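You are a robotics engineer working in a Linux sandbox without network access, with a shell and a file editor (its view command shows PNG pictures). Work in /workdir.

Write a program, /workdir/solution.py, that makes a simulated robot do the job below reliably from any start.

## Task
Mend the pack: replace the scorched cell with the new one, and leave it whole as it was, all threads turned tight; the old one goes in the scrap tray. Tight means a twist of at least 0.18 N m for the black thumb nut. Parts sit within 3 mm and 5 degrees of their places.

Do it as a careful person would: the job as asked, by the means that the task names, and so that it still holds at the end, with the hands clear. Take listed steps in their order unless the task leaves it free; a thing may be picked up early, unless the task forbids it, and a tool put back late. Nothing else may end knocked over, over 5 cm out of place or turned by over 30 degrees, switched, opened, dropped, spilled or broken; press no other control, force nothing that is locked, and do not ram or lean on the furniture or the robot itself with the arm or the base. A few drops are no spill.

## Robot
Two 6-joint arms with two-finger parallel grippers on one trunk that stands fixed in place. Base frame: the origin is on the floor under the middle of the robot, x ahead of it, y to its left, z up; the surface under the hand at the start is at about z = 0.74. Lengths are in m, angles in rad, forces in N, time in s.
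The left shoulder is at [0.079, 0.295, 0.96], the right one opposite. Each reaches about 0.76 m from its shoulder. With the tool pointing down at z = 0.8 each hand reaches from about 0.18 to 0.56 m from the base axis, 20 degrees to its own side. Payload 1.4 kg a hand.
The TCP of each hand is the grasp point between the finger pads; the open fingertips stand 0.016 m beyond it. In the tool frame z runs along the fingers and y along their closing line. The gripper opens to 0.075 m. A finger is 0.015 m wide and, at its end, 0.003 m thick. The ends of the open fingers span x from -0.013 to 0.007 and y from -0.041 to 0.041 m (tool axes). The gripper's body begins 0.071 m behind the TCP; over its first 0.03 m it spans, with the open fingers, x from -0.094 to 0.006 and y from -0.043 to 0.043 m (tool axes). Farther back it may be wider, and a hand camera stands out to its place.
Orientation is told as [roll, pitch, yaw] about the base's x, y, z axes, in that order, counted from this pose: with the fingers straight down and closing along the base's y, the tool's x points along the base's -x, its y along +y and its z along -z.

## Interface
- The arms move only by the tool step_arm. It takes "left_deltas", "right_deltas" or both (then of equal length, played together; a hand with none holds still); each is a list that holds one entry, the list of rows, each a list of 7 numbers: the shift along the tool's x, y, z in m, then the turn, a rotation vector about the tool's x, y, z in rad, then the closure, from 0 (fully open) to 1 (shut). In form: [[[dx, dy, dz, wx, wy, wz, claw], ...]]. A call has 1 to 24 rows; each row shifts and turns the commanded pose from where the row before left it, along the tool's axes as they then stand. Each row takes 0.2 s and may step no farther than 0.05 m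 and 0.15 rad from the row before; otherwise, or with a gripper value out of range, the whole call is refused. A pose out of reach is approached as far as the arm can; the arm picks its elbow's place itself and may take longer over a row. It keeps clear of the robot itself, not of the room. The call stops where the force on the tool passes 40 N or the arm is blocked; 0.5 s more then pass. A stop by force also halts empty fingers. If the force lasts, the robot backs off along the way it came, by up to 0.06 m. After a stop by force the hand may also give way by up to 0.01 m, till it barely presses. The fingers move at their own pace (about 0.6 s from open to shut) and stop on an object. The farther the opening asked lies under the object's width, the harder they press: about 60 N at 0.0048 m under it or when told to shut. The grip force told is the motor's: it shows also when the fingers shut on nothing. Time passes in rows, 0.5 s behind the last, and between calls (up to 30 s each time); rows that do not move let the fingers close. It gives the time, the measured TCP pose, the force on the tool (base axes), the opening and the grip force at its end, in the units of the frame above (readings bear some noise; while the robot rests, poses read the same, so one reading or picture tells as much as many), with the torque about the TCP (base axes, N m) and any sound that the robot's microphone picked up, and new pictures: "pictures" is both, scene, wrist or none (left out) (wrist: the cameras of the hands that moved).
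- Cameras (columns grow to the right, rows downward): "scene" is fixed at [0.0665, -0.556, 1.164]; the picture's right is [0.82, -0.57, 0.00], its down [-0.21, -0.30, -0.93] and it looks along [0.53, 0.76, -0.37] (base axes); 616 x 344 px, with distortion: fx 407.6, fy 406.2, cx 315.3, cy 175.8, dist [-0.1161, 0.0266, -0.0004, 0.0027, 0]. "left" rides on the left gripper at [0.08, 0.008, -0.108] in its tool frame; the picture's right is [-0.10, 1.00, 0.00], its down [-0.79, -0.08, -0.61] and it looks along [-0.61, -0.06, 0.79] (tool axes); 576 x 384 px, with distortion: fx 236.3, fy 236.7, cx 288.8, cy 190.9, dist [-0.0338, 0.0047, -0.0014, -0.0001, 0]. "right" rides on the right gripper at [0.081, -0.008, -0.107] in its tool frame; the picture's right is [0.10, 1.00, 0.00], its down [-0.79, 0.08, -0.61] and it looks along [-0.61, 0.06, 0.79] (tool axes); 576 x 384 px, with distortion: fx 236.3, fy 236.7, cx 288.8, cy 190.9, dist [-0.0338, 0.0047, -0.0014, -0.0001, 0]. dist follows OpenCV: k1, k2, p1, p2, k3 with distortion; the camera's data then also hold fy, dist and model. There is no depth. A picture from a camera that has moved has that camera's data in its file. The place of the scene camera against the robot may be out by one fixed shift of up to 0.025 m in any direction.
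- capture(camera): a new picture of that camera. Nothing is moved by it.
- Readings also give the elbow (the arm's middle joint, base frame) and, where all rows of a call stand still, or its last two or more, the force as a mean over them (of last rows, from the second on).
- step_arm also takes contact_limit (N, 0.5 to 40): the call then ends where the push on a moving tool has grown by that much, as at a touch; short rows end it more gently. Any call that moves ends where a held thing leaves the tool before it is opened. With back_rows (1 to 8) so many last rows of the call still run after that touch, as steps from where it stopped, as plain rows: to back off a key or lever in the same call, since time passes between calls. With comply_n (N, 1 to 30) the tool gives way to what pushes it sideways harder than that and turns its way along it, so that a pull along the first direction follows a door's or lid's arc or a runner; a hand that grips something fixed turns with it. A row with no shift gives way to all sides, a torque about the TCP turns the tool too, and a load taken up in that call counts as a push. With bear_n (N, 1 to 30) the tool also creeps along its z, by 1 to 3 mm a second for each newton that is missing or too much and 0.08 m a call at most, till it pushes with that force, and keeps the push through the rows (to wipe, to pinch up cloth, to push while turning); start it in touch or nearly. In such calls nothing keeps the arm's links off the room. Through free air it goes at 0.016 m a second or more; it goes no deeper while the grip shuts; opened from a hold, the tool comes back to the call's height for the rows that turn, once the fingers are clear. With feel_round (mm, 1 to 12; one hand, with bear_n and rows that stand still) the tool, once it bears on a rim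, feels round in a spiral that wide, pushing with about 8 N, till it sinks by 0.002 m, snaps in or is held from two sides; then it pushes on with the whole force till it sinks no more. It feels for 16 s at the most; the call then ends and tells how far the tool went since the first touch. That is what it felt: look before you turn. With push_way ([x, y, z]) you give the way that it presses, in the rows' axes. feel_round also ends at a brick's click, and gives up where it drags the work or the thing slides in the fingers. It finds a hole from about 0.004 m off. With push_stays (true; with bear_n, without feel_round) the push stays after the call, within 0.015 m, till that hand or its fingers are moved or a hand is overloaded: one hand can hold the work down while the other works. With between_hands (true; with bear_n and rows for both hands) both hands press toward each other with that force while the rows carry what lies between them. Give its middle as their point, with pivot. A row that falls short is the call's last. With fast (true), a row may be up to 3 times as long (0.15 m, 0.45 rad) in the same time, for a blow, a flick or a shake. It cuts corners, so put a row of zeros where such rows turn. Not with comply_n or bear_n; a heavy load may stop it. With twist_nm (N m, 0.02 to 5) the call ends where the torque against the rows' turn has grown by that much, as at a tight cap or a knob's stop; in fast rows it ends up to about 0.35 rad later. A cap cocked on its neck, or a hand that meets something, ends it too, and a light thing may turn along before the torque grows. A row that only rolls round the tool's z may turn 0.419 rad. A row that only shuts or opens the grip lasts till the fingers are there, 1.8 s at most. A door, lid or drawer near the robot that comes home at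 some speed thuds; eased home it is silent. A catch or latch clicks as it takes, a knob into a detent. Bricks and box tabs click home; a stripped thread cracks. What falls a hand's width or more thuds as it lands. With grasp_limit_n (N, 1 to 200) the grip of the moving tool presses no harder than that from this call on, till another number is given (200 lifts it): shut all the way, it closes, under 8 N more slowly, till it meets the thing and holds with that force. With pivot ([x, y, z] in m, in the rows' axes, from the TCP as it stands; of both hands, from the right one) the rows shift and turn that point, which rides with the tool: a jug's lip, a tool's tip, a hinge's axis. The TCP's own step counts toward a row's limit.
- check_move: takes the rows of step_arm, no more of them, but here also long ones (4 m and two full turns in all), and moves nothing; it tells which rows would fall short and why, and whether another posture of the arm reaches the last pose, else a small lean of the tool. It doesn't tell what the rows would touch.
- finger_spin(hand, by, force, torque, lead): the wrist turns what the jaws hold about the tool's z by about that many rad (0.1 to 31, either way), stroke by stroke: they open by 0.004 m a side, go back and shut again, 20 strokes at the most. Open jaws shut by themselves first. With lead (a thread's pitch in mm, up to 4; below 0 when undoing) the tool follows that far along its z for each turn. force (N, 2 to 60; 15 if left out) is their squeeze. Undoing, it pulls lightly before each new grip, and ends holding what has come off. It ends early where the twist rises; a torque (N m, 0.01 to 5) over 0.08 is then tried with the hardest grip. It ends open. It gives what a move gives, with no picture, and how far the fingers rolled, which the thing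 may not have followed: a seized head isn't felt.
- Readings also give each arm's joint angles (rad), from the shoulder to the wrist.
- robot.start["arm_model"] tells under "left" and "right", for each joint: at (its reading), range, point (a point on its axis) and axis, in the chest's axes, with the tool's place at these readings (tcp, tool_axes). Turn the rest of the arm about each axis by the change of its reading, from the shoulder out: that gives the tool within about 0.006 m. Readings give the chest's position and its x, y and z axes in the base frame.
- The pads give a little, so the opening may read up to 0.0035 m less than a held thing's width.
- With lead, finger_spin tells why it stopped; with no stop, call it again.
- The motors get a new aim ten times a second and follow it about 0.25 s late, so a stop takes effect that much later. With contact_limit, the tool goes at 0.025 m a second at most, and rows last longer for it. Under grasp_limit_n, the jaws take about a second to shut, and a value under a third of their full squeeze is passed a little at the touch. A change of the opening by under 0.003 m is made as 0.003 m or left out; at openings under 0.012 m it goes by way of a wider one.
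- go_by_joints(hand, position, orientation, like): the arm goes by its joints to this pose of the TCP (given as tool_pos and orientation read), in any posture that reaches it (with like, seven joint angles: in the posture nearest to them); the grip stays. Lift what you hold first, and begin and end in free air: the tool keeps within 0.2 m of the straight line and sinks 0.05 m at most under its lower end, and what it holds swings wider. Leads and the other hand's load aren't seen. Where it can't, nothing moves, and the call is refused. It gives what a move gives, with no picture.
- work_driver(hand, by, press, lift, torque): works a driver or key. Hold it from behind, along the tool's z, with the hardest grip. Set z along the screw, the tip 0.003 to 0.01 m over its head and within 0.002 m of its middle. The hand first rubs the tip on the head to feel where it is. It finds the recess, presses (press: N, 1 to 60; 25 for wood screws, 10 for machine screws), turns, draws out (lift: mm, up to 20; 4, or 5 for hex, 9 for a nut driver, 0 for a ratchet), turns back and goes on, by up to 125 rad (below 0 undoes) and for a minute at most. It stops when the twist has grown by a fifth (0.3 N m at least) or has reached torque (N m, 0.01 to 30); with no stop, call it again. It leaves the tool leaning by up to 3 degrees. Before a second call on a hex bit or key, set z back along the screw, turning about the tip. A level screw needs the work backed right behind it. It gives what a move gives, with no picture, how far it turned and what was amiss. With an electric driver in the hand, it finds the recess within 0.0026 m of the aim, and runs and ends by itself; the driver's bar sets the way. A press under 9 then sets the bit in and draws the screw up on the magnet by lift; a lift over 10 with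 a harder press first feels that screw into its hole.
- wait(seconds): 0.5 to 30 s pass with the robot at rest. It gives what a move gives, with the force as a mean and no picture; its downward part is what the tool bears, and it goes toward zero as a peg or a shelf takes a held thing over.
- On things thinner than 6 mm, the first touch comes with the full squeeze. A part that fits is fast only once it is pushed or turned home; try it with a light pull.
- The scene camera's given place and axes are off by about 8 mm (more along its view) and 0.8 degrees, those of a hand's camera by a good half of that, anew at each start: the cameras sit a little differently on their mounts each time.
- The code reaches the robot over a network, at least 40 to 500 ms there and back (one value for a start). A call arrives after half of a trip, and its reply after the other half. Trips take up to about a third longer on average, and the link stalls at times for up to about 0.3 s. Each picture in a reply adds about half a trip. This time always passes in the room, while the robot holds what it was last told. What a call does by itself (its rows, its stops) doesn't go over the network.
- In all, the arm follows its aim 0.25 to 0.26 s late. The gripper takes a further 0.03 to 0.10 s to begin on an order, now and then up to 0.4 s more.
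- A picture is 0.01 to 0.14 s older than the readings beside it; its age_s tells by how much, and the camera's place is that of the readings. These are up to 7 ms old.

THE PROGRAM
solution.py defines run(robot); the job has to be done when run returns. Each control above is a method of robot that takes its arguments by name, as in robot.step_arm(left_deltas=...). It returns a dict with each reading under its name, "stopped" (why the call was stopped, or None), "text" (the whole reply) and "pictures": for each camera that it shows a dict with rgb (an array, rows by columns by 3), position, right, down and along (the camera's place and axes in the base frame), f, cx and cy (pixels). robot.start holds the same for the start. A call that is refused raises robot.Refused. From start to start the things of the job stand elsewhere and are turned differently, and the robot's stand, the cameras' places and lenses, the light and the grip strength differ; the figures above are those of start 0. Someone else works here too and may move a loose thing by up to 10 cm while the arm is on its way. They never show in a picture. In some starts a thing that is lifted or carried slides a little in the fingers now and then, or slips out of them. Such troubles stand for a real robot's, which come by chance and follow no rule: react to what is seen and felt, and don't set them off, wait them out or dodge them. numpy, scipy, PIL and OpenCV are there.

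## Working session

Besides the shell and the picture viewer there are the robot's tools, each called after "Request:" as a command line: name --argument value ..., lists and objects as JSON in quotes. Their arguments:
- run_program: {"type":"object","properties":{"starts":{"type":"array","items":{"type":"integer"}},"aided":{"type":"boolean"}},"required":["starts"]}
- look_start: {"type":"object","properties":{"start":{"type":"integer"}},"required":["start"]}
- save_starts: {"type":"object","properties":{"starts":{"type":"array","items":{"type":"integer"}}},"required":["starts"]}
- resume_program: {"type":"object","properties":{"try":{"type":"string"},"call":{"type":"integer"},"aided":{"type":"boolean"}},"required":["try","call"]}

Start 0 reads:
clock: 0.0
left_tool_pos: [0.3288, 0.2209, 0.9857]
left_orientation: [0.004, -0.004, -0.004]
left_force: [0.2, 0.2, 0.0]
left_torque: [-0.02, -0.01, 0.0]
left_grip_width: 0.075
left_gripper_force: 0.0
left_joint angles: [0.251, 0.19, 0.0, 1.593, 1.356, 1.576, 0.246]
left_elbow: [0.128, 0.283, 1.2191]
right_tool_pos: [0.2663, -0.0621, 0.986]
right_orientation: [0.009, -0.002, 0.005]
right_force: [-0.3, -0.1, 0.6]
right_torque: [-0.01, 0.01, 0.01]
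right_grip_width: 0.075
right_gripper_force: 0.1
right_joint angles: [0.759, 0.276, 0.0, 1.485, 1.374, 1.566, 0.754]
right_elbow: [0.1271, -0.2372, 1.214]
chest position: [0.0001, 0.0001, 0.9601]
chest axes: [[1.0, 0.0, 0.0], [0.0, 1.0, 0.0], [0.0, 0.0, 1.0]]
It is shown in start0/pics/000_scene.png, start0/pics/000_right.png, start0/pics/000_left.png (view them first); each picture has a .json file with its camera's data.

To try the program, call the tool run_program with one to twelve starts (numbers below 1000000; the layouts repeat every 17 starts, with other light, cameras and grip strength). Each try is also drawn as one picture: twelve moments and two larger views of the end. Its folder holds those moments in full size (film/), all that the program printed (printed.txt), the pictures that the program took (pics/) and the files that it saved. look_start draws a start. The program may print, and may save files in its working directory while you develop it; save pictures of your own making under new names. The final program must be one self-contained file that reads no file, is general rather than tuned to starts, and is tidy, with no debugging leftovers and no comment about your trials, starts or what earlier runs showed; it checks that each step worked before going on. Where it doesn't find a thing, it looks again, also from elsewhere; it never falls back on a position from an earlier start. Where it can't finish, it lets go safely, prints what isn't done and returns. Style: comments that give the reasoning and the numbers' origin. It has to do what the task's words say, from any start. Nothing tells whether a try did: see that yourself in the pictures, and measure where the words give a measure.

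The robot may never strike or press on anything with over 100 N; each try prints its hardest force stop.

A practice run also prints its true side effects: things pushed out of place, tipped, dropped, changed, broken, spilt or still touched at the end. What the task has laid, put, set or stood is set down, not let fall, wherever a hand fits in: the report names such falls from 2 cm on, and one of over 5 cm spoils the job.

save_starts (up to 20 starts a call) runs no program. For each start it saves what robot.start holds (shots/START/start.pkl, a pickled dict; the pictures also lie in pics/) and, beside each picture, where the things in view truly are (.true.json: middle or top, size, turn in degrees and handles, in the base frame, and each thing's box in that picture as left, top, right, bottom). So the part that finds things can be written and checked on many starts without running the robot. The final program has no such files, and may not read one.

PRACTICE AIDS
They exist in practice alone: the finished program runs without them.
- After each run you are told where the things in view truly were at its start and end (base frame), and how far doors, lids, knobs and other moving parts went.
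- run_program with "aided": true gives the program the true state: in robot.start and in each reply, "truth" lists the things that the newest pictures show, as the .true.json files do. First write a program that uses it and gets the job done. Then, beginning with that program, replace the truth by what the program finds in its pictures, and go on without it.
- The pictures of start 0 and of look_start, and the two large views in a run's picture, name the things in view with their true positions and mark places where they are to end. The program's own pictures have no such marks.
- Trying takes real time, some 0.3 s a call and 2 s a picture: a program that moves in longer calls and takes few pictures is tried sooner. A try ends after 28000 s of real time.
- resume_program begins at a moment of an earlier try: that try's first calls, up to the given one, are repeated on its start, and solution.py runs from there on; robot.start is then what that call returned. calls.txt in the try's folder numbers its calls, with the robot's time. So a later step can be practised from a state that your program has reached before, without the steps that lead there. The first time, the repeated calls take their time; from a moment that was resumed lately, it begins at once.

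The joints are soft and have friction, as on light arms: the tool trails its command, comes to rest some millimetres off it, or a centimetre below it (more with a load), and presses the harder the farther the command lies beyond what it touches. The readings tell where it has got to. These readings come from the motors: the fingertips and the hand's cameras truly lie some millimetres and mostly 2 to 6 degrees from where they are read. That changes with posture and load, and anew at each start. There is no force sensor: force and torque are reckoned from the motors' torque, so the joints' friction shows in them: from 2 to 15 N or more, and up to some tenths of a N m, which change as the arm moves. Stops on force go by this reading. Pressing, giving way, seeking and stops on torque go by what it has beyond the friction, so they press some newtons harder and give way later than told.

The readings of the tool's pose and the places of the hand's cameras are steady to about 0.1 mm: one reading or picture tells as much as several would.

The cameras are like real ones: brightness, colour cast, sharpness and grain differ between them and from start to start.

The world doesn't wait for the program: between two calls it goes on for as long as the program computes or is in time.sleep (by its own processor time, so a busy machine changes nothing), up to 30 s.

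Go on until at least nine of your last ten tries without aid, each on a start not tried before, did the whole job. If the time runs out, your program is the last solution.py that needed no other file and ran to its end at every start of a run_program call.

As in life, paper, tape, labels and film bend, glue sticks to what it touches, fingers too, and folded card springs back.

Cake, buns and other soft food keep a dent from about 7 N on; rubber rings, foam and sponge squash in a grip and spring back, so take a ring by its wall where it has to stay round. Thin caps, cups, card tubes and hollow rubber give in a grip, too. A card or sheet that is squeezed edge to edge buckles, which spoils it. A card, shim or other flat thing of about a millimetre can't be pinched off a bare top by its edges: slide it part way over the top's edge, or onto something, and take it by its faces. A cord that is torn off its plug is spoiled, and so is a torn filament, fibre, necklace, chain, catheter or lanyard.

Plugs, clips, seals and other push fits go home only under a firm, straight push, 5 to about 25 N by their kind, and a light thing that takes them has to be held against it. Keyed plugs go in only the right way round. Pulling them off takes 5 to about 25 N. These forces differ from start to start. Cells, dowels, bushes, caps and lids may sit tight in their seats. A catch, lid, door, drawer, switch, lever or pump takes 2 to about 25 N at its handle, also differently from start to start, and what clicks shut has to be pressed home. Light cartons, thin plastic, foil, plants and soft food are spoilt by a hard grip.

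```bash
cd /workdir; ls -laR . | head -50; cat start0/pics/*.json; nproc; free -g; python3 -c "import sys, numpy, scipy, cv2; print(sys.version, numpy.__version__, scipy.__version__, cv2.__version__)"
```

```text
.:
total 16
drwxr-xr-x  4 agent agent 4096 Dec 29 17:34 .
drwxr-xr-x 22 root  root  4096 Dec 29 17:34 ..
drwxr-xr-x  2 agent agent 4096 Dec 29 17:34 pics
drwxr-xr-x  3 agent agent 4096 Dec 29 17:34 start0

./pics:
total 8
drwxr-xr-x 2 agent agent 4096 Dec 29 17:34 .
drwxr-xr-x 4 agent agent 4096 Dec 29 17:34 ..

./start0:
total 12
drwxr-xr-x 3 agent agent 4096 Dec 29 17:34 .
drwxr-xr-x 4 agent agent 4096 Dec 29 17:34 ..
drwxr-xr-x 2 agent agent 4096 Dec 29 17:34 pics

./start0/pics:
total 900
drwxr-xr-x 2 agent agent   4096 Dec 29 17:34 .
drwxr-xr-x 3 agent agent   4096 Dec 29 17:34 ..
-rw-r--r-- 1 agent agent    277 Jan  1  1970 000_left.json
-rw-r--r-- 1 agent agent 287725 Jan  1  1970 000_left.png
-rw-r--r-- 1 agent agent    276 Jan  1  1970 000_right.json
-rw-r--r-- 1 agent agent 265458 Jan  1  1970 000_right.png
-rw-r--r-- 1 agent agent    275 Jan  1  1970 000_scene.json
-rw-r--r-- 1 agent agent 341459 Jan  1  1970 000_scene.png
{"position": [0.2481, 0.2286, 1.0927], "right": [0.1006, 0.9949, 0.005], "down": [0.7839, -0.0823, 0.6153], "along": [0.6126, -0.058, -0.7883], "f": 236.3, "cx": 288.8, "cy": 190.9, "fy": 236.7, "dist": [-0.0338, 0.0047, -0.0014, -0.0001, 0], "model": "radial", "age_s": 0.047}{"position": [0.1855, -0.0714, 1.093], "right": [-0.1037, 0.9946, 0.0086], "down": [0.7848, 0.0765, 0.615], "along": [0.611, 0.0705, -0.7885], "f": 236.3, "cx": 288.8, "cy": 190.9, "fy": 236.7, "dist": [-0.0338, 0.0047, -0.0014, -0.0001, 0], "model": "radial", "age_s": 0.053}{"position": [0.0665, -0.556, 1.164], "right": [0.8185, -0.5745, 0.0], "down": [-0.2121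, -0.3021, -0.9294], "along": [0.534, 0.7607, -0.3691], "f": 407.6, "cx": 315.3, "cy": 175.8, "fy": 406.2, "dist": [-0.1161, 0.0266, -0.0004, 0.0027, 0], "model": "radial", "age_s": 0.076}2
               total        used        free      shared  buff/cache   available
Mem:               3           0           3           0           0           3
Swap:              0           0           0
3.13.15 (main, Aug  5 2026, 12:25:43) [GCC 15.3.0] 2.3.5 1.16.1 4.12.0
```

View /workdir/start0/pics/000_scene.png

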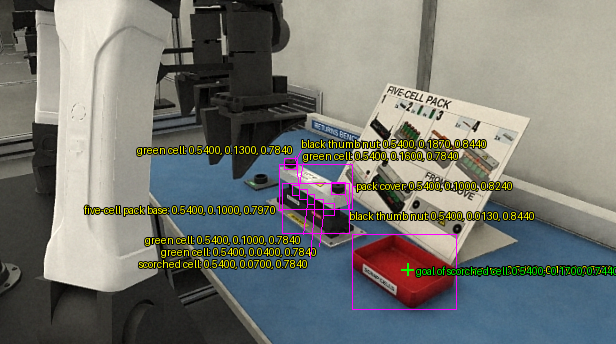

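View /workdir/start0/pics/000_right.png

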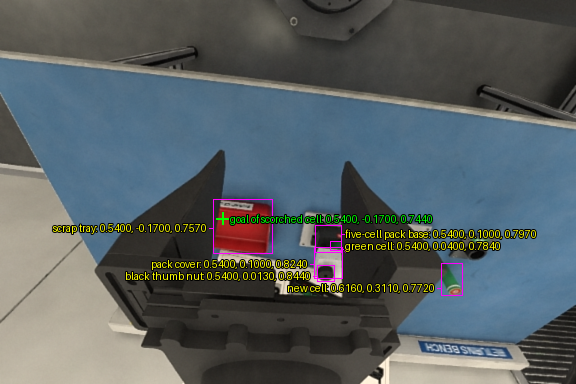

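View /workdir/start0/pics/000_left.png

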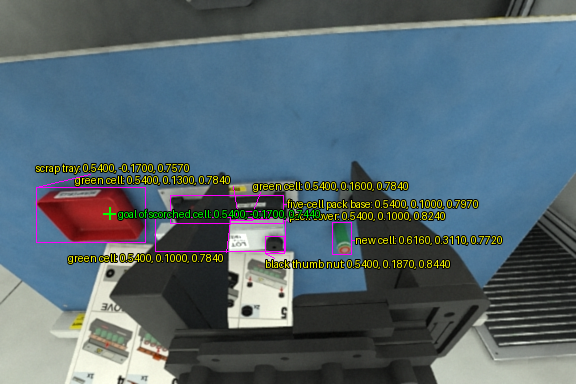

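Request:
save_starts --starts '[0,1,2,3,4,5,6,7,8,9,10,11,12,13,14,15,16]'

```text
shots/0: start.pkl, pics/000_scene.true.json, pics/000_right.true.json, pics/000_left.true.json
shots/1: start.pkl, pics/000_scene.true.json, pics/000_right.true.json, pics/000_left.true.json
shots/2: start.pkl, pics/000_scene.true.json, pics/000_right.true.json, pics/000_left.true.json
shots/3: start.pkl, pics/000_scene.true.json, pics/000_right.true.json, pics/000_left.true.json
shots/4: start.pkl, pics/000_scene.true.json, pics/000_right.true.json, pics/000_left.true.json
shots/5: start.pkl, pics/000_scene.true.json, pics/000_right.true.json, pics/000_left.true.json
shots/6: start.pkl, pics/000_scene.true.json, pics/000_right.true.json, pics/000_left.true.json
shots/7: start.pkl, pics/000_scene.true.json, pics/000_right.true.json, pics/000_left.true.json
shots/8: start.pkl, pics/000_scene.true.json, pics/000_right.true.json, pics/000_left.true.json
shots/9: start.pkl, pics/000_scene.true.json, pics/000_right.true.json, pics/000_left.true.json
shots/10: start.pkl, pics/000_scene.true.json, pics/000_right.true.json, pics/000_left.true.json
shots/11: start.pkl, pics/000_scene.true.json, pics/000_right.true.json, pics/000_left.true.json
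shots/12: start.pkl, pics/000_scene.true.json, pics/000_right.true.json, pics/000_left.true.json
shots/13: start.pkl, pics/000_scene.true.json, pics/000_right.true.json, pics/000_left.true.json
shots/14: start.pkl, pics/000_scene.true.json, pics/000_right.true.json, pics/000_left.true.json
shots/15: start.pkl, pics/000_scene.true.json, pics/000_right.true.json, pics/000_left.true.json
shots/16: start.pkl, pics/000_scene.true.json, pics/000_right.true.json, pics/000_left.true.json
```

```bash
cd /workdir; ls shots/0 shots/0/pics; cat shots/0/pics/*.true.json; python3 -c "
import pickle,pprint
s=pickle.load(open('shots/0/start.pkl','rb'))
for k,v in s.items():
    if k=='pictures':
        for c,p in v.items():
            print(c,{a:(b if a!='rgb' else b.shape) for a,b in p.items()})
    else: print(k,repr(v))
"
```

```text
shots/0:
pics
start.pkl

shots/0/pics:
000_left.json
000_left.png
000_left.true.json
000_right.json
000_right.png
000_right.true.json
000_scene.json
000_scene.png
000_scene.true.json
{"time_s": 0.0, "things": [{"name": "green cell", "centre": [0.54, 0.16, 0.784], "size": [0.026, 0.026, 0.065], "yaw": -90.0, "tilt": 0, "foot_top_z": [0.752, 0.817], "box": [253, 211, 268, 219]}, {"name": "green cell", "centre": [0.54, 0.13, 0.784], "size": [0.026, 0.026, 0.065], "yaw": -90.0, "tilt": 0, "foot_top_z": [0.752, 0.817], "box": [237, 211, 252, 220]}, {"name": "green cell", "centre": [0.54, 0.1, 0.784], "size": [0.026, 0.026, 0.065], "yaw": -90.0, "tilt": 0, "foot_top_z": [0.752, 0.817], "box": [230, 213, 236, 220]}, {"name": "new cell", "centre": [0.616, 0.311, 0.772], "size": [0.026, 0.026, 0.065], "yaw": -177.0, "tilt": 0, "foot_top_z": [0.74, 0.805], "box": [332, 222, 351, 254]}, {"name": "green cell", "centre": [0.54, 0.04, 0.784], "size": [0.026, 0.026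, 0.065], "yaw": -90.0, "tilt": 0, "foot_top_z": [0.752, 0.817]}, {"name": "pack cover", "centre": [0.54, 0.1, 0.824], "size": [0.204, 0.048, 0.025], "yaw": -90.0, "tilt": 0, "foot_top_z": [0.811, 0.836], "box": [155, 217, 285, 251]}, {"name": "black thumb nut", "centre": [0.54, 0.187, 0.844], "size": [0.028, 0.028, 0.016], "yaw": -90.0, "tilt": 0, "foot_top_z": [0.836, 0.852], "box": [265, 236, 284, 253]}, {"name": "black thumb nut", "centre": [0.54, 0.013, 0.844], "size": [0.028, 0.028, 0.016], "yaw": -90.0, "tilt": 0, "foot_top_z": [0.836, 0.852]}, {"name": "scorched cell", "centre": [0.54, 0.07, 0.784], "size": [0.026, 0.026, 0.065], "yaw": -90.0, "tilt": 0, "foot_top_z": [0.752, 0.817]}, {"name": "scrap", "top": [0.54, -0.17, 0.744], "size": [0.144, 0.104], "yaw": -90.0}, {"name": "five-cell pack base", "centre": [0.54, 0.1, 0.797], "size": [0.196, 0.044, 0.097], "yaw": -90.0, "tilt": 0, "foot_top_z": [0.748, 0.845], "box": [170, 195, 283, 223]}, {"name": "scrap tray", "centre": [0.54, -0.17, 0.757], "size": [0.15, 0.11, 0.035], "yaw": -90.0, "tilt": 0, "foot_top_z": [0.74, 0.775], "box": [36, 187, 145, 242]}]}{"time_s": 0.0, "things": [{"name": "green cell", "centre": [0.54, 0.16, 0.784], "size": [0.026, 0.026, 0.065], "yaw": -90.0, "tilt": 0, "foot_top_z": [0.752, 0.817]}, {"name": "green cell", "centre": [0.54, 0.13, 0.784], "size": [0.026, 0.026, 0.065], "yaw": -90.0, "tilt": 0, "foot_top_z": [0.752, 0.817]}, {"name": "green cell", "centre": [0.54, 0.1, 0.784], "size": [0.026, 0.026, 0.065], "yaw": -90.0, "tilt": 0, "foot_top_z": [0.752, 0.817]}, {"name": "new cell", "centre": [0.616, 0.311, 0.772], "size": [0.026, 0.026, 0.065], "yaw": -177.0, "tilt": 0, "foot_top_z": [0.74, 0.805], "box": [441, 263, 462, 295]}, {"name": "green cell", "centre": [0.54, 0.04, 0.784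], "size": [0.026, 0.026, 0.065], "yaw": -90.0, "tilt": 0, "foot_top_z": [0.752, 0.817], "box": [330, 241, 341, 250]}, {"name": "pack cover", "centre": [0.54, 0.1, 0.824], "size": [0.204, 0.048, 0.025], "yaw": -90.0, "tilt": 0, "foot_top_z": [0.811, 0.836], "box": [314, 247, 342, 278]}, {"name": "black thumb nut", "centre": [0.54, 0.187, 0.844], "size": [0.028, 0.028, 0.016], "yaw": -90.0, "tilt": 0, "foot_top_z": [0.836, 0.852]}, {"name": "black thumb nut", "centre": [0.54, 0.013, 0.844], "size": [0.028, 0.028, 0.016], "yaw": -90.0, "tilt": 0, "foot_top_z": [0.836, 0.852], "box": [317, 265, 334, 281]}, {"name": "scorched cell", "centre": [0.54, 0.07, 0.784], "size": [0.026, 0.026, 0.065], "yaw": -90.0, "tilt": 0, "foot_top_z": [0.752, 0.817]}, {"name": "scrap", "top": [0.54, -0.17, 0.744], "size": [0.144, 0.104], "yaw": -90.0}, {"name": "five-cell pack base", "centre": [0.54, 0.1, 0.797], "size": [0.196, 0.044, 0.097], "yaw": -90.0, "tilt": 0, "foot_top_z": [0.748, 0.845], "box": [315, 225, 341, 252]}, {"name": "scrap tray", "centre": [0.54, -0.17, 0.757], "size": [0.15, 0.11, 0.035], "yaw": -90.0, "tilt": 0, "foot_top_z": [0.74, 0.775], "box": [213, 199, 272, 253]}]}{"time_s": 0.0, "things": [{"name": "green cell", "centre": [0.54, 0.16, 0.784], "size": [0.026, 0.026, 0.065], "yaw": -90.0, "tilt": 0, "foot_top_z": [0.752, 0.817], "box": [292, 185, 299, 195]}, {"name": "green cell", "centre": [0.54, 0.13, 0.784], "size": [0.026, 0.026, 0.065], "yaw": -90.0, "tilt": 0, "foot_top_z": [0.752, 0.817], "box": [299, 189, 307, 199]}, {"name": "green cell", "centre": [0.54, 0.1, 0.784], "size": [0.026, 0.026, 0.065], "yaw": -90.0, "tilt": 0, "foot_top_z": [0.752, 0.817], "box": [307, 194, 314, 204]}, {"name": "new cell", "centre": [0.616, 0.311, 0.772], "size": [0.026, 0.026, 0.065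], "yaw": -177.0, "tilt": 0, "foot_top_z": [0.74, 0.805]}, {"name": "green cell", "centre": [0.54, 0.04, 0.784], "size": [0.026, 0.026, 0.065], "yaw": -90.0, "tilt": 0, "foot_top_z": [0.752, 0.817], "box": [323, 203, 334, 215]}, {"name": "pack cover", "centre": [0.54, 0.1, 0.824], "size": [0.204, 0.048, 0.025], "yaw": -90.0, "tilt": 0, "foot_top_z": [0.811, 0.836], "box": [279, 164, 352, 209]}, {"name": "black thumb nut", "centre": [0.54, 0.187, 0.844], "size": [0.028, 0.028, 0.016], "yaw": -90.0, "tilt": 0, "foot_top_z": [0.836, 0.852], "box": [284, 158, 297, 169]}, {"name": "black thumb nut", "centre": [0.54, 0.013, 0.844], "size": [0.028, 0.028, 0.016], "yaw": -90.0, "tilt": 0, "foot_top_z": [0.836, 0.852], "box": [331, 182, 345, 194]}, {"name": "scorched cell", "centre": [0.54, 0.07, 0.784], "size": [0.026, 0.026, 0.065], "yaw": -90.0, "tilt": 0, "foot_top_z": [0.752, 0.817], "box": [314, 199, 323, 209]}, {"name": "scrap", "top": [0.54, -0.17, 0.744], "size": [0.144, 0.104], "yaw": -90.0}, {"name": "five-cell pack base", "centre": [0.54, 0.1, 0.797], "size": [0.196, 0.044, 0.097], "yaw": -90.0, "tilt": 0, "foot_top_z": [0.748, 0.845], "box": [282, 183, 349, 233]}, {"name": "scrap tray", "centre": [0.54, -0.17, 0.757], "size": [0.15, 0.11, 0.035], "yaw": -90.0, "tilt": 0, "foot_top_z": [0.74, 0.775], "box": [352, 234, 456, 309]}]}stopped None
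text 'clock: 0.0\nleft_tool_pos: [0.3288, 0.2209, 0.9857]\nleft_orientation: [0.004, -0.004, -0.004]\nleft_force: [0.2, 0.2, 0.0]\nleft_torque: [-0.02, -0.01, 0.0]\nleft_grip_width: 0.075\nleft_gripper_force: 0.0\nleft_joint angles: [0.251, 0.19, 0.0, 1.593, 1.356, 1.576, 0.246]\nleft_elbow: [0.128, 0.283, 1.2191]\nright_tool_pos: [0.2663, -0.0621, 0.986]\nright_orientation: [0.009, -0.002, 0.005]\nright_force: [-0.3, -0.1, 0.6]\nright_torque: [-0.01, 0.01, 0.01]\nright_grip_width: 0.075\nright_gripper_force: 0.1\nright_joint angles: [0.759, 0.276, 0.0, 1.485, 1.374, 1.566, 0.754]\nright_elbow: [0.1271, -0.2372, 1.214]\nchest position: [0.0001, 0.0001, 0.9601]\nchest axes: [[1.0, 0.0, 0.0], [0.0, 1.0, 0.0], [0.0, 0.0, 1.0]]'
clock 0.0
left_tool_pos [0.3288, 0.2209, 0.9857]
left_orientation [0.004, -0.004, -0.004]
left_force [0.2, 0.2, 0.0]
left_torque [-0.02, -0.01, 0.0]
left_grip_width 0.075
left_gripper_force 0.0
left_joint angles [0.251, 0.19, 0.0, 1.593, 1.356, 1.576, 0.246]
left_elbow [0.128, 0.283, 1.2191]
right_tool_pos [0.2663, -0.0621, 0.986]
right_orientation [0.009, -0.002, 0.005]
right_force [-0.3, -0.1, 0.6]
right_torque [-0.01, 0.01, 0.01]
right_grip_width 0.075
right_gripper_force 0.1
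right_joint angles [0.759, 0.276, 0.0, 1.485, 1.374, 1.566, 0.754]
right_elbow [0.1271, -0.2372, 1.214]
chest position [0.0001, 0.0001, 0.9601]
chest axes [[1.0, 0.0, 0.0], [0.0, 1.0, 0.0], [0.0, 0.0, 1.0]]
scene {'position': array([ 0.0665, -0.556 ,  1.164 ]), 'right': array([ 0.8185, -0.5745,  0.    ]), 'down': array([-0.2121, -0.3021, -0.9294]), 'along': array([ 0.534 ,  0.7607, -0.3691]), 'f': 407.6, 'cx': 315.3, 'cy': 175.8, 'fy': 406.2, 'dist': array([-0.1161,  0.0266, -0.0004,  0.0027,  0.    ]), 'model': 'radial', 'age_s': 0.076, 'rgb': (344, 616, 3)}
right {'position': array([ 0.1855, -0.0714,  1.093 ]), 'right': array([-0.1037,  0.9946,  0.0086]), 'down': array([0.7848, 0.0765, 0.615 ]), 'along': array([ 0.611 ,  0.0705, -0.7885]), 'f': 236.3, 'cx': 288.8, 'cy': 190.9, 'fy': 236.7, 'dist': array([-0.0338,  0.0047, -0.0014, -0.0001,  0.    ]), 'model': 'radial', 'age_s': 0.053, 'rgb': (384, 576, 3)}
left {'position': array([0.2481, 0.2286, 1.0927]), 'right': array([0.1006, 0.9949, 0.005 ]), 'down': array([ 0.7839, -0.0823,  0.6153]), 'along': array([ 0.6126, -0.058 , -0.7883]), 'f': 236.3, 'cx': 288.8, 'cy': 190.9, 'fy': 236.7, 'dist': array([-0.0338,  0.0047, -0.0014, -0.0001,  0.    ]), 'model': 'radial', 'age_s': 0.047, 'rgb': (384, 576, 3)}
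arm_model {'left': {'at': [0.2508, 0.19024, 0.00017, 1.59314, 1.35525, 1.57586, 0.24644], 'range': [[-2.58309, 3.01942], [-1.53589, 2.05949], [0.0, 0.0], [0.03491, 3.05433], [-1.53589, 1.53589], [0.03491, 3.10669], [-2.05949, 2.05949]], 'point': [[0.06, 0.3, -0.0409], [0.0794, 0.295, 0.0], [0.0794, 0.295, 0.0], [0.1277, 0.2826, 0.2592], [0.372, 0.22, 0.2662], [0.4104, 0.2102, 0.1923], [0.3723, 0.2202, 0.1569]], 'axis': [[0.0, 0.0, -1.0], [0.2482, 0.9687, 0.0], [0.0, 0.0, 0.0], [0.2482, 0.9687, 0.0], [0.2482, 0.9687, 0.0], [0.9687, -0.2482, 0.003], [-0.0042, -0.0041, 1.0]], 'slides': [False, False, False, False, False, False, False], 'tcp': [0.3289, 0.2209, 0.0257], 'tool_axes': [[-1.0, 0.0043, -0.0041], [0.0043, 1.0, 0.0041], [0.0042, 0.0041, -1.0]]}, 'right': {'at': [0.75869, 0.27541, 0.0, 1.48615, 1.3727, 1.56626, 0.75381], 'range': [[-2.58309, 3.01942], [-1.53589, 2.05949], [0.0, 0.0], [0.03491, 3.05433], [-1.53589, 1.53589], [0.03491, 3.10669], [-2.05949, 2.05949]], 'point': [[0.06, -0.3, -0.0409], [0.0745, -0.2862, 0.0], [0.0745, -0.2862, 0.0], [0.1266, -0.2368, 0.254], [0.3094, -0.0635, 0.2665], [0.3385, -0.036, 0.1928], [0.3099, -0.0628, 0.1572]], 'axis': [[0.0, 0.0, 1.0], [-0.688, 0.7257, 0.0], [0.0, 0.0, 0.0], [-0.688, 0.7257, 0.0], [-0.688, 0.7257, 0.0], [-0.7257, -0.688, -0.0072], [0.0022, 0.0082, -1.0]], 'slides': [False, False, False, False, False, False, False], 'tcp': [0.2662, -0.062, 0.0261], 'tool_axes': [[-1.0, -0.0049, -0.0022], [-0.005, 1.0, 0.0082], [0.0022, 0.0082, -1.0]]}}
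```

```bash
cd /workdir; mkdir -p v; python3 -c "
import cv2,numpy as np
im=cv2.imread('shots/0/pics/000_scene.png')
cv2.imwrite('v/a.png',cv2.resize(im[60:320,230:560],None,fx=4,fy=4,interpolation=cv2.INTER_CUBIC))
ims=[cv2.imread(f'shots/{i}/pics/000_scene.png') for i in range(17)]
ims.append(ims[0]*0)
cv2.imwrite('v/b.png',np.vstack([np.hstack(ims[r*3:r*3+3]) for r in range(3)]))
cv2.imwrite('v/c.png',np.vstack([np.hstack(ims[r*3:r*3+3]) for r in range(3,6)]))
"
```

```text
(no output)
```

View /workdir/v/a.png

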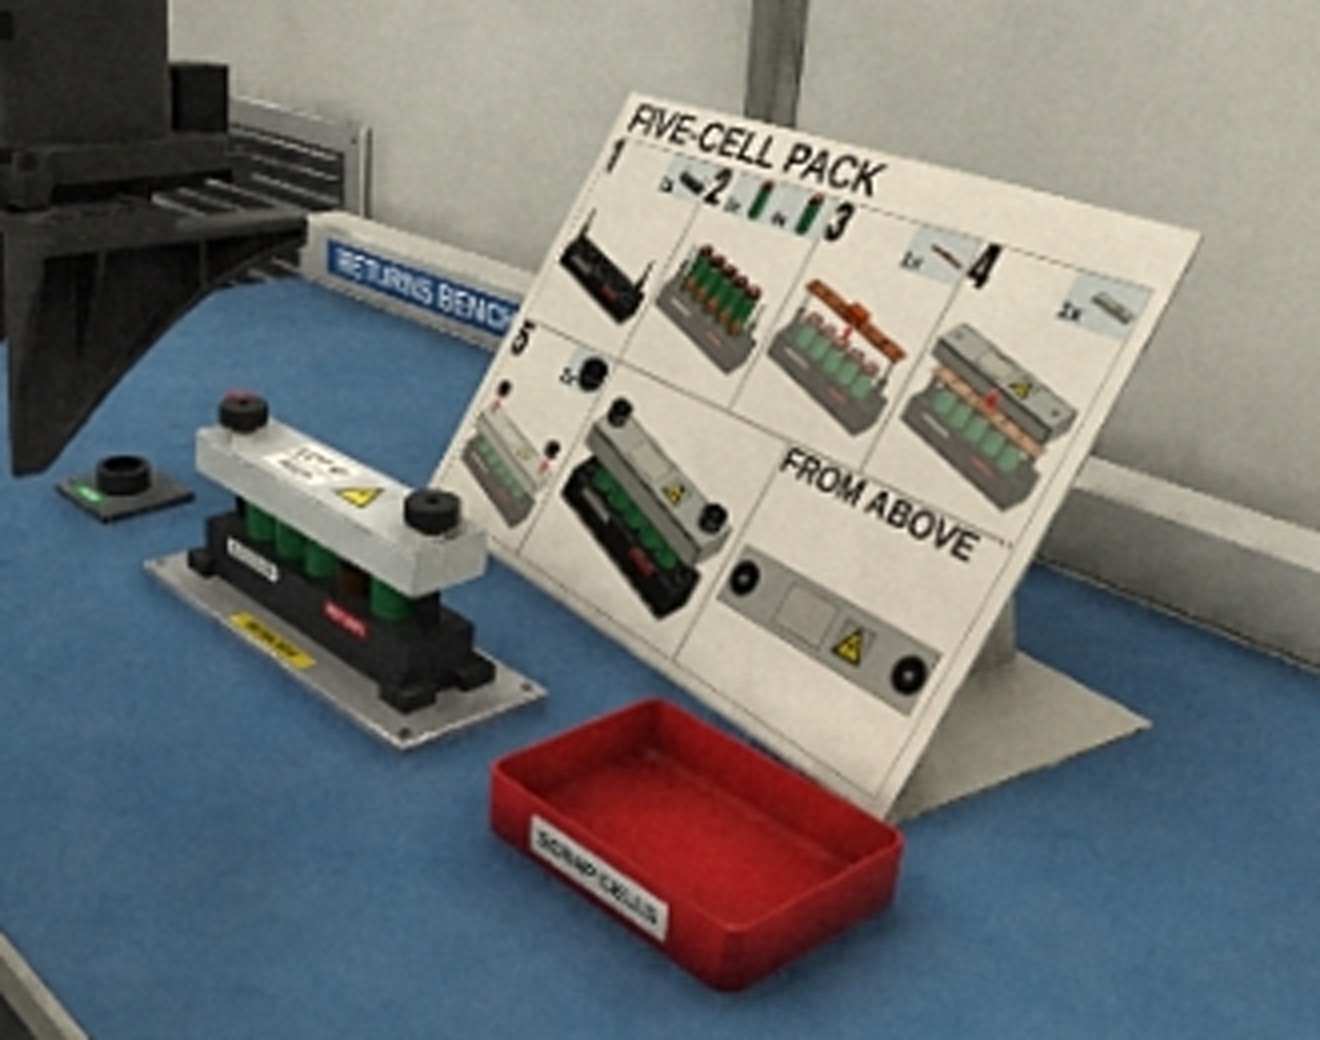

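View /workdir/v/b.png

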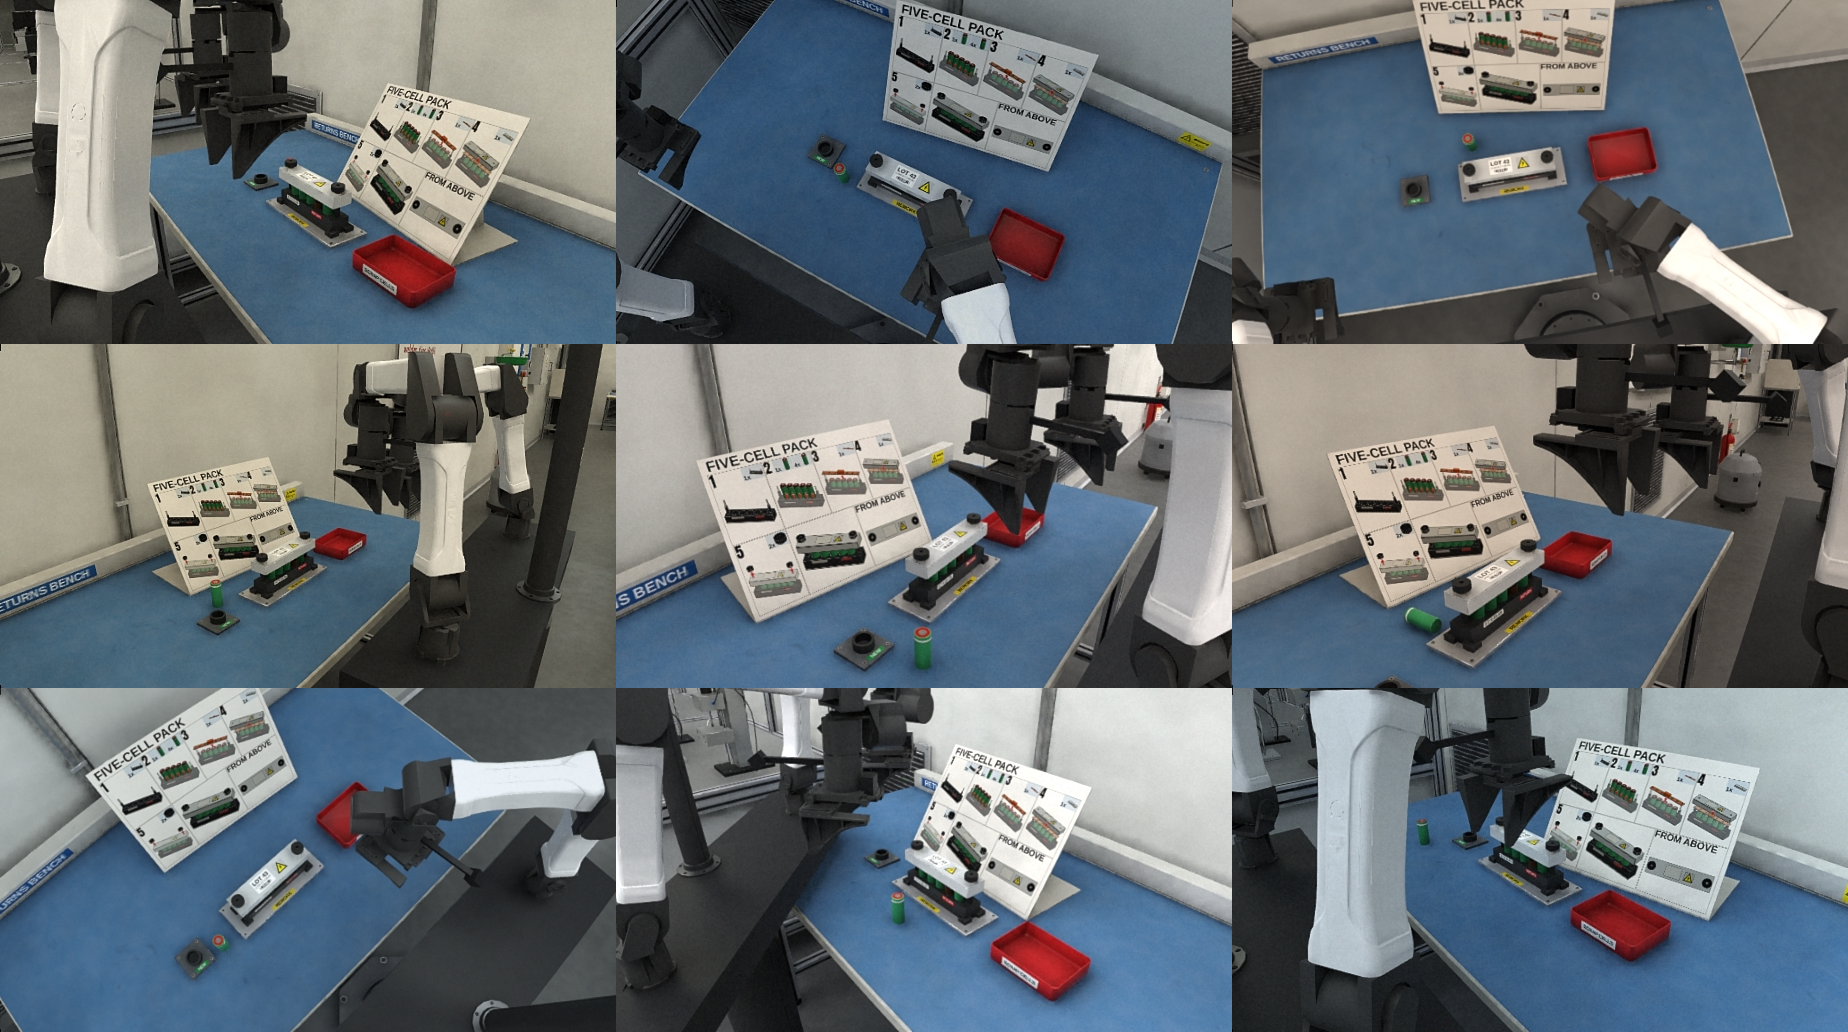

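View /workdir/v/c.png

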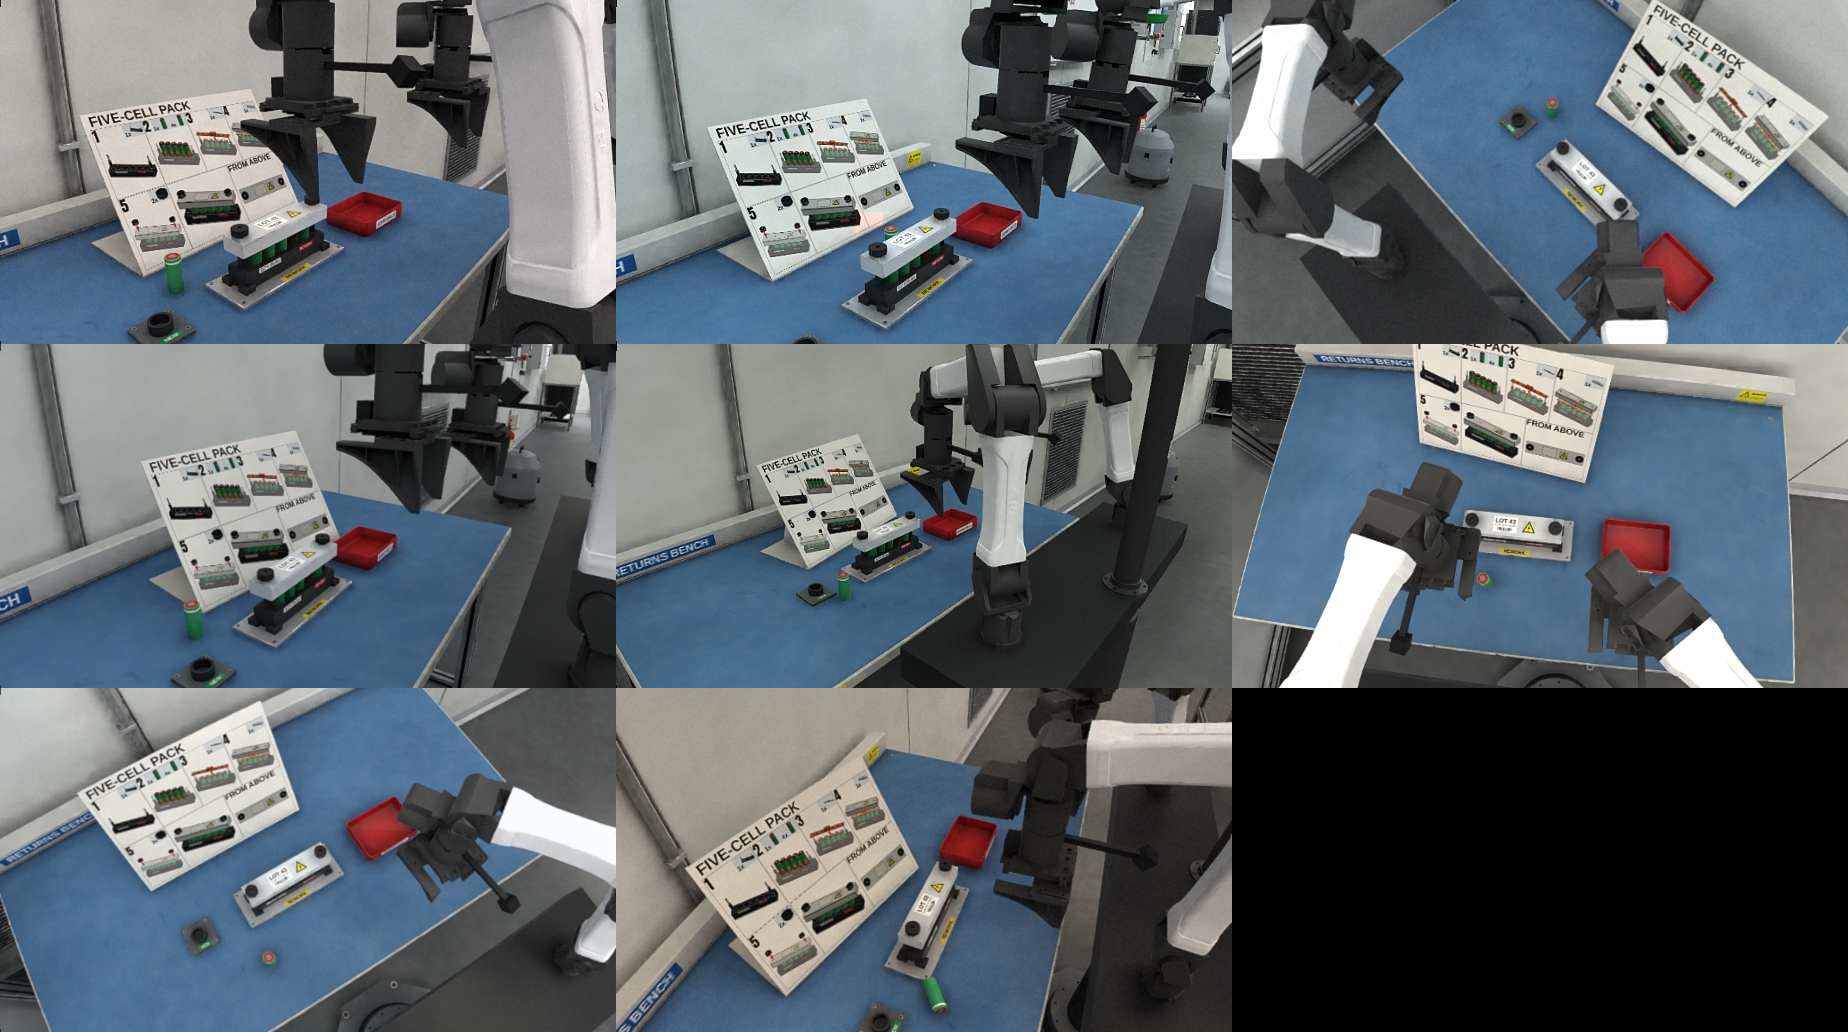

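```bash
cd /workdir; cat > lst.py <<'E'
import json,pickle,sys,glob,os
for i in sorted(int(os.path.basename(p)) for p in glob.glob('shots/*')):
    th={}
    for c in ['scene','left','right']:
        for t in json.load(open(f'shots/{i}/pics/000_{c}.true.json'))['things']:
            th[(t['name'],tuple(t.get('centre',t.get('top'))))]=t
    s=pickle.load(open(f'shots/{i}/start.pkl','rb'))
    print('---',i,'L',s['left_tool_pos'],'R',s['right_tool_pos'],'cam',s['pictures']['scene']['position'],'chest',s['chest position'], s['pictures']['left']['f'], s['pictures']['left']['rgb'].shape)
    for (n,c),t in th.items():
        if n in('green cell','scrap','black thumb nut','pack cover'):continue
        print('   ',n,c,t['size'],t['yaw'],t.get('tilt'),t.get('foot_top_z'))
E
python3 lst.py
```

```text
--- 0 L [0.3288, 0.2209, 0.9857] R [0.2663, -0.0621, 0.986] cam [ 0.0665 -0.556   1.164 ] chest [0.0001, 0.0001, 0.9601] 236.3 (384, 576, 3)
    new cell (0.616, 0.311, 0.772) [0.026, 0.026, 0.065] -177.0 0 [0.74, 0.805]
    scorched cell (0.54, 0.07, 0.784) [0.026, 0.026, 0.065] -90.0 0 [0.752, 0.817]
    five-cell pack base (0.54, 0.1, 0.797) [0.196, 0.044, 0.097] -90.0 0 [0.748, 0.845]
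    scrap tray (0.54, -0.17, 0.757) [0.15, 0.11, 0.035] -90.0 0 [0.74, 0.775]
--- 1 L [0.2431, 0.4824, 0.9849] R [0.2639, -0.0753, 0.986] cam [ 0.2202 -0.0969  1.7084] chest [-0.0001, 0.0, 0.9601] 236.3 (384, 576, 3)
    new cell (0.45, 0.266, 0.772) [0.026, 0.026, 0.065] 69.0 0 [0.74, 0.805]
    scorched cell (0.49, 0.07, 0.784) [0.026, 0.026, 0.065] -90.0 0 [0.752, 0.817]
    scrap tray (0.49, -0.17, 0.757) [0.15, 0.11, 0.035] -90.0 0 [0.74, 0.775]
    five-cell pack base (0.49, 0.1, 0.797) [0.196, 0.044, 0.097] -90.0 0 [0.748, 0.845]
--- 2 L [0.2446, 0.4797, 0.9848] R [0.2616, -0.0822, 0.9857] cam [0.2742 0.0635 1.7514] chest [-0.0001, 0.0001, 0.9599] 236.3 (384, 576, 3)
    new cell (0.629, 0.187, 0.772) [0.026, 0.026, 0.065] -91.0 0 [0.74, 0.805]
    scorched cell (0.54, 0.07, 0.784) [0.026, 0.026, 0.065] -90.0 0 [0.752, 0.817]
    scrap tray (0.54, -0.17, 0.757) [0.15, 0.11, 0.035] -90.0 0 [0.74, 0.775]
    five-cell pack base (0.54, 0.1, 0.797) [0.196, 0.044, 0.097] -90.0 0 [0.748, 0.845]
--- 3 L [0.2483, 0.1161, 1.0272] R [0.2674, -0.0594, 0.9859] cam [-0.1113  0.8966  1.3042] chest [0.0001, 0.0, 0.9599] 236.3 (384, 576, 3)
    new cell (0.599, 0.287, 0.772) [0.026, 0.026, 0.065] 34.0 0 [0.74, 0.805]
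    scorched cell (0.54, 0.07, 0.784) [0.026, 0.026, 0.065] -90.0 0 [0.752, 0.817]
    scrap tray (0.54, -0.17, 0.757) [0.15, 0.11, 0.035] -90.0 0 [0.74, 0.775]
    five-cell pack base (0.54, 0.1, 0.797) [0.196, 0.044, 0.097] -90.0 0 [0.748, 0.845]
--- 4 L [0.2962, 0.1557, 0.986] R [0.2619, -0.0825, 0.9858] cam [0.0648 0.641  1.235 ] chest [0.0001, -0.0001, 0.9601] 236.3 (384, 576, 3)
    new cell (0.395, 0.258, 0.772) [0.026, 0.026, 0.065] -83.0 0 [0.74, 0.805]
    scorched cell (0.49, 0.02, 0.784) [0.026, 0.026, 0.065] -90.0 0 [0.752, 0.817]
    five-cell pack base (0.49, 0.05, 0.797) [0.196, 0.044, 0.097] -90.0 0 [0.748, 0.845]
    scrap tray (0.49, -0.22, 0.757) [0.15, 0.11, 0.035] -90.0 0 [0.74, 0.775]
--- 5 L [0.304, 0.2512, 1.0201] R [0.2716, -0.0256, 0.9863] cam [0.1355 0.681  1.173 ] chest [0.0001, -0.0002, 0.96] 236.3 (384, 576, 3)
    new cell (0.635, 0.29, 0.753) [0.026, 0.026, 0.065] -89.0 90 [0.737, 0.768]
    scorched cell (0.54, 0.17, 0.784) [0.026, 0.026, 0.065] -90.0 0 [0.752, 0.817]
    five-cell pack base (0.54, 0.2, 0.797) [0.196, 0.044, 0.097] -90.0 0 [0.748, 0.845]
    scrap tray (0.54, -0.07, 0.757) [0.15, 0.11, 0.035] -90.0 0 [0.74, 0.775]
--- 6 L [0.2425, 0.4818, 0.9852] R [0.2646, -0.0715, 0.9858] cam [0.22   0.2577 1.7286] chest [-0.0002, -0.0002, 0.9601] 236.3 (384, 576, 3)
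    new cell (0.468, 0.273, 0.772) [0.026, 0.026, 0.065] 99.0 0 [0.74, 0.805]
    scorched cell (0.49, 0.07, 0.784) [0.026, 0.026, 0.065] -90.0 0 [0.752, 0.817]
    scrap tray (0.49, -0.17, 0.757) [0.15, 0.11, 0.035] -90.0 0 [0.74, 0.775]
    five-cell pack base (0.49, 0.1, 0.797) [0.196, 0.044, 0.097] -90.0 0 [0.748, 0.845]
--- 7 L [0.2927, 0.1631, 0.9856] R [0.2636, -0.0756, 0.9858] cam [ 0.5186 -0.6888  1.2895] chest [0.0, -0.0001, 0.9601] 236.3 (384, 576, 3)
    new cell (0.368, 0.017, 0.772) [0.026, 0.026, 0.065] -15.0 0 [0.74, 0.805]
    scorched cell (0.474, 0.078, 0.784) [0.026, 0.026, 0.065] -45.0 0 [0.752, 0.817]
    five-cell pack base (0.453, 0.099, 0.797) [0.196, 0.044, 0.097] -45.0 0 [0.748, 0.845]
    leaflet (0.563, 0.259, 0.873) [0.42, 0.193, 0.265] -47.0 0 [0.74, 1.005]
    scrap tray (0.643, -0.092, 0.757) [0.15, 0.11, 0.035] -45.0 0 [0.74, 0.775]
--- 8 L [0.244, 0.4806, 1.026] R [0.3152, -0.1136, 0.9863] cam [ 0.0476 -0.5698  1.198 ] chest [0.0001, 0.0, 0.9601] 236.3 (384, 576, 3)
    new cell (0.446, 0.413, 0.772) [0.026, 0.026, 0.065] 25.0 0 [0.74, 0.805]
    scorched cell (0.54, 0.07, 0.784) [0.026, 0.026, 0.065] -90.0 0 [0.752, 0.817]
    scrap tray (0.54, -0.17, 0.757) [0.15, 0.11, 0.035] -90.0 0 [0.74, 0.775]
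    five-cell pack base (0.54, 0.1, 0.797) [0.196, 0.044, 0.097] -90.0 0 [0.748, 0.845]
--- 9 L [0.3394, 0.204, 0.9859] R [0.3097, -0.1247, 0.9862] cam [0.0753 0.5839 1.1512] chest [0.0, 0.0, 0.96] 236.3 (384, 576, 3)
    new cell (0.617, 0.264, 0.772) [0.026, 0.026, 0.065] -48.0 0 [0.74, 0.805]
    scorched cell (0.54, 0.07, 0.784) [0.026, 0.026, 0.065] -90.0 0 [0.752, 0.817]
    five-cell pack base (0.54, 0.1, 0.797) [0.196, 0.044, 0.097] -90.0 0 [0.748, 0.845]
    scrap tray (0.54, -0.17, 0.757) [0.15, 0.11, 0.035] -90.0 0 [0.74, 0.775]
--- 10 L [0.2946, 0.1574, 0.986] R [0.2629, -0.0742, 0.9859] cam [0.139  0.6124 1.1669] chest [-0.0002, -0.0002, 0.9601] 236.3 (384, 576, 3)
    new cell (0.631, 0.05, 0.772) [0.026, 0.026, 0.065] 80.0 0 [0.74, 0.805]
    scorched cell (0.54, 0.07, 0.784) [0.026, 0.026, 0.065] -90.0 0 [0.752, 0.817]
    five-cell pack base (0.54, 0.1, 0.797) [0.196, 0.044, 0.097] -90.0 0 [0.748, 0.845]
    scrap tray (0.54, -0.17, 0.757) [0.15, 0.11, 0.035] -90.0 0 [0.74, 0.775]
--- 11 L [0.2202, 0.4942, 1.0341] R [0.2704, -0.0367, 0.9863] cam [ 0.2142 -0.0031  1.7305] chest [-0.0, 0.0, 0.9599] 236.3 (384, 576, 3)
    new cell (0.567, 0.35, 0.772) [0.026, 0.026, 0.065] -56.0 0 [0.74, 0.805]
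    scorched cell (0.49, 0.12, 0.784) [0.026, 0.026, 0.065] -90.0 0 [0.752, 0.817]
    scrap tray (0.49, -0.12, 0.757) [0.15, 0.11, 0.035] -90.0 0 [0.74, 0.775]
    five-cell pack base (0.49, 0.15, 0.797) [0.196, 0.044, 0.097] -90.0 0 [0.748, 0.845]
--- 12 L [0.2885, 0.2728, 1.0274] R [0.2688, -0.0556, 0.9858] cam [0.1453 0.7676 1.1943] chest [0.0001, -0.0, 0.9601] 236.3 (384, 576, 3)
    new cell (0.627, 0.376, 0.772) [0.026, 0.026, 0.065] -65.0 0 [0.74, 0.805]
    scorched cell (0.54, 0.17, 0.784) [0.026, 0.026, 0.065] -90.0 0 [0.752, 0.817]
    scrap tray (0.54, -0.07, 0.757) [0.15, 0.11, 0.035] -90.0 0 [0.74, 0.775]
    five-cell pack base (0.54, 0.2, 0.797) [0.196, 0.044, 0.097] -90.0 0 [0.748, 0.845]
--- 13 L [0.2933, 0.1576, 0.9863] R [0.2651, -0.0688, 0.9859] cam [-0.2025  0.7915  1.3266] chest [0.0, -0.0002, 0.96] 236.3 (384, 576, 3)
    new cell (0.481, 0.3, 0.772) [0.026, 0.026, 0.065] -110.0 0 [0.74, 0.805]
    scorched cell (0.54, 0.07, 0.784) [0.026, 0.026, 0.065] -90.0 0 [0.752, 0.817]
    five-cell pack base (0.54, 0.1, 0.797) [0.196, 0.044, 0.097] -90.0 0 [0.748, 0.845]
    scrap tray (0.54, -0.17, 0.757) [0.15, 0.11, 0.035] -90.0 0 [0.74, 0.775]
--- 14 L [0.3196, 0.2321, 1.0144] R [0.2648, -0.0698, 0.9858] cam [0.2505 0.0663 1.6987] chest [0.0001, -0.0001, 0.9601] 236.3 (384, 576, 3)
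    new cell (0.376, 0.204, 0.772) [0.026, 0.026, 0.065] 57.0 0 [0.74, 0.805]
    scorched cell (0.49, 0.12, 0.784) [0.026, 0.026, 0.065] -90.0 0 [0.752, 0.817]
    five-cell pack base (0.49, 0.15, 0.797) [0.196, 0.044, 0.097] -90.0 0 [0.748, 0.845]
    scrap tray (0.49, -0.12, 0.757) [0.15, 0.11, 0.035] -90.0 0 [0.74, 0.775]
--- 15 L [0.2442, 0.4796, 0.9844] R [0.3147, -0.1153, 0.9859] cam [0.2463 0.2234 1.7362] chest [0.0002, -0.0002, 0.9602] 236.3 (384, 576, 3)
    new cell (0.406, 0.227, 0.772) [0.026, 0.026, 0.065] -152.0 0 [0.74, 0.805]
    scorched cell (0.54, 0.07, 0.784) [0.026, 0.026, 0.065] -90.0 0 [0.752, 0.817]
    scrap tray (0.54, -0.17, 0.757) [0.15, 0.11, 0.035] -90.0 0 [0.74, 0.775]
    five-cell pack base (0.54, 0.1, 0.797) [0.196, 0.044, 0.097] -90.0 0 [0.748, 0.845]
--- 16 L [0.2582, 0.2985, 0.9855] R [0.2735, 0.0162, 0.9862] cam [0.2866 0.7399 1.4543] chest [-0.0, -0.0002, 0.96] 236.3 (384, 576, 3)
    new cell (0.421, 0.403, 0.753) [0.026, 0.026, 0.065] 41.0 90 [0.735, 0.771]
    scorched cell (0.49, 0.22, 0.784) [0.026, 0.026, 0.065] -90.0 0 [0.752, 0.817]
    five-cell pack base (0.49, 0.25, 0.797) [0.196, 0.044, 0.097] -90.0 0 [0.748, 0.845]
    scrap tray (0.49, -0.02, 0.757) [0.15, 0.11, 0.035] -90.0 0 [0.74, 0.775]
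```

```bash
cd /workdir; python3 -c "
import cv2,numpy as np
im=cv2.imread('shots/4/pics/000_scene.png')
cv2.imwrite('v/a.png',cv2.resize(im[70:340,70:440],None,fx=4.5,fy=4.5,interpolation=cv2.INTER_LANCZOS4))
"
```

```text
(no output)
```

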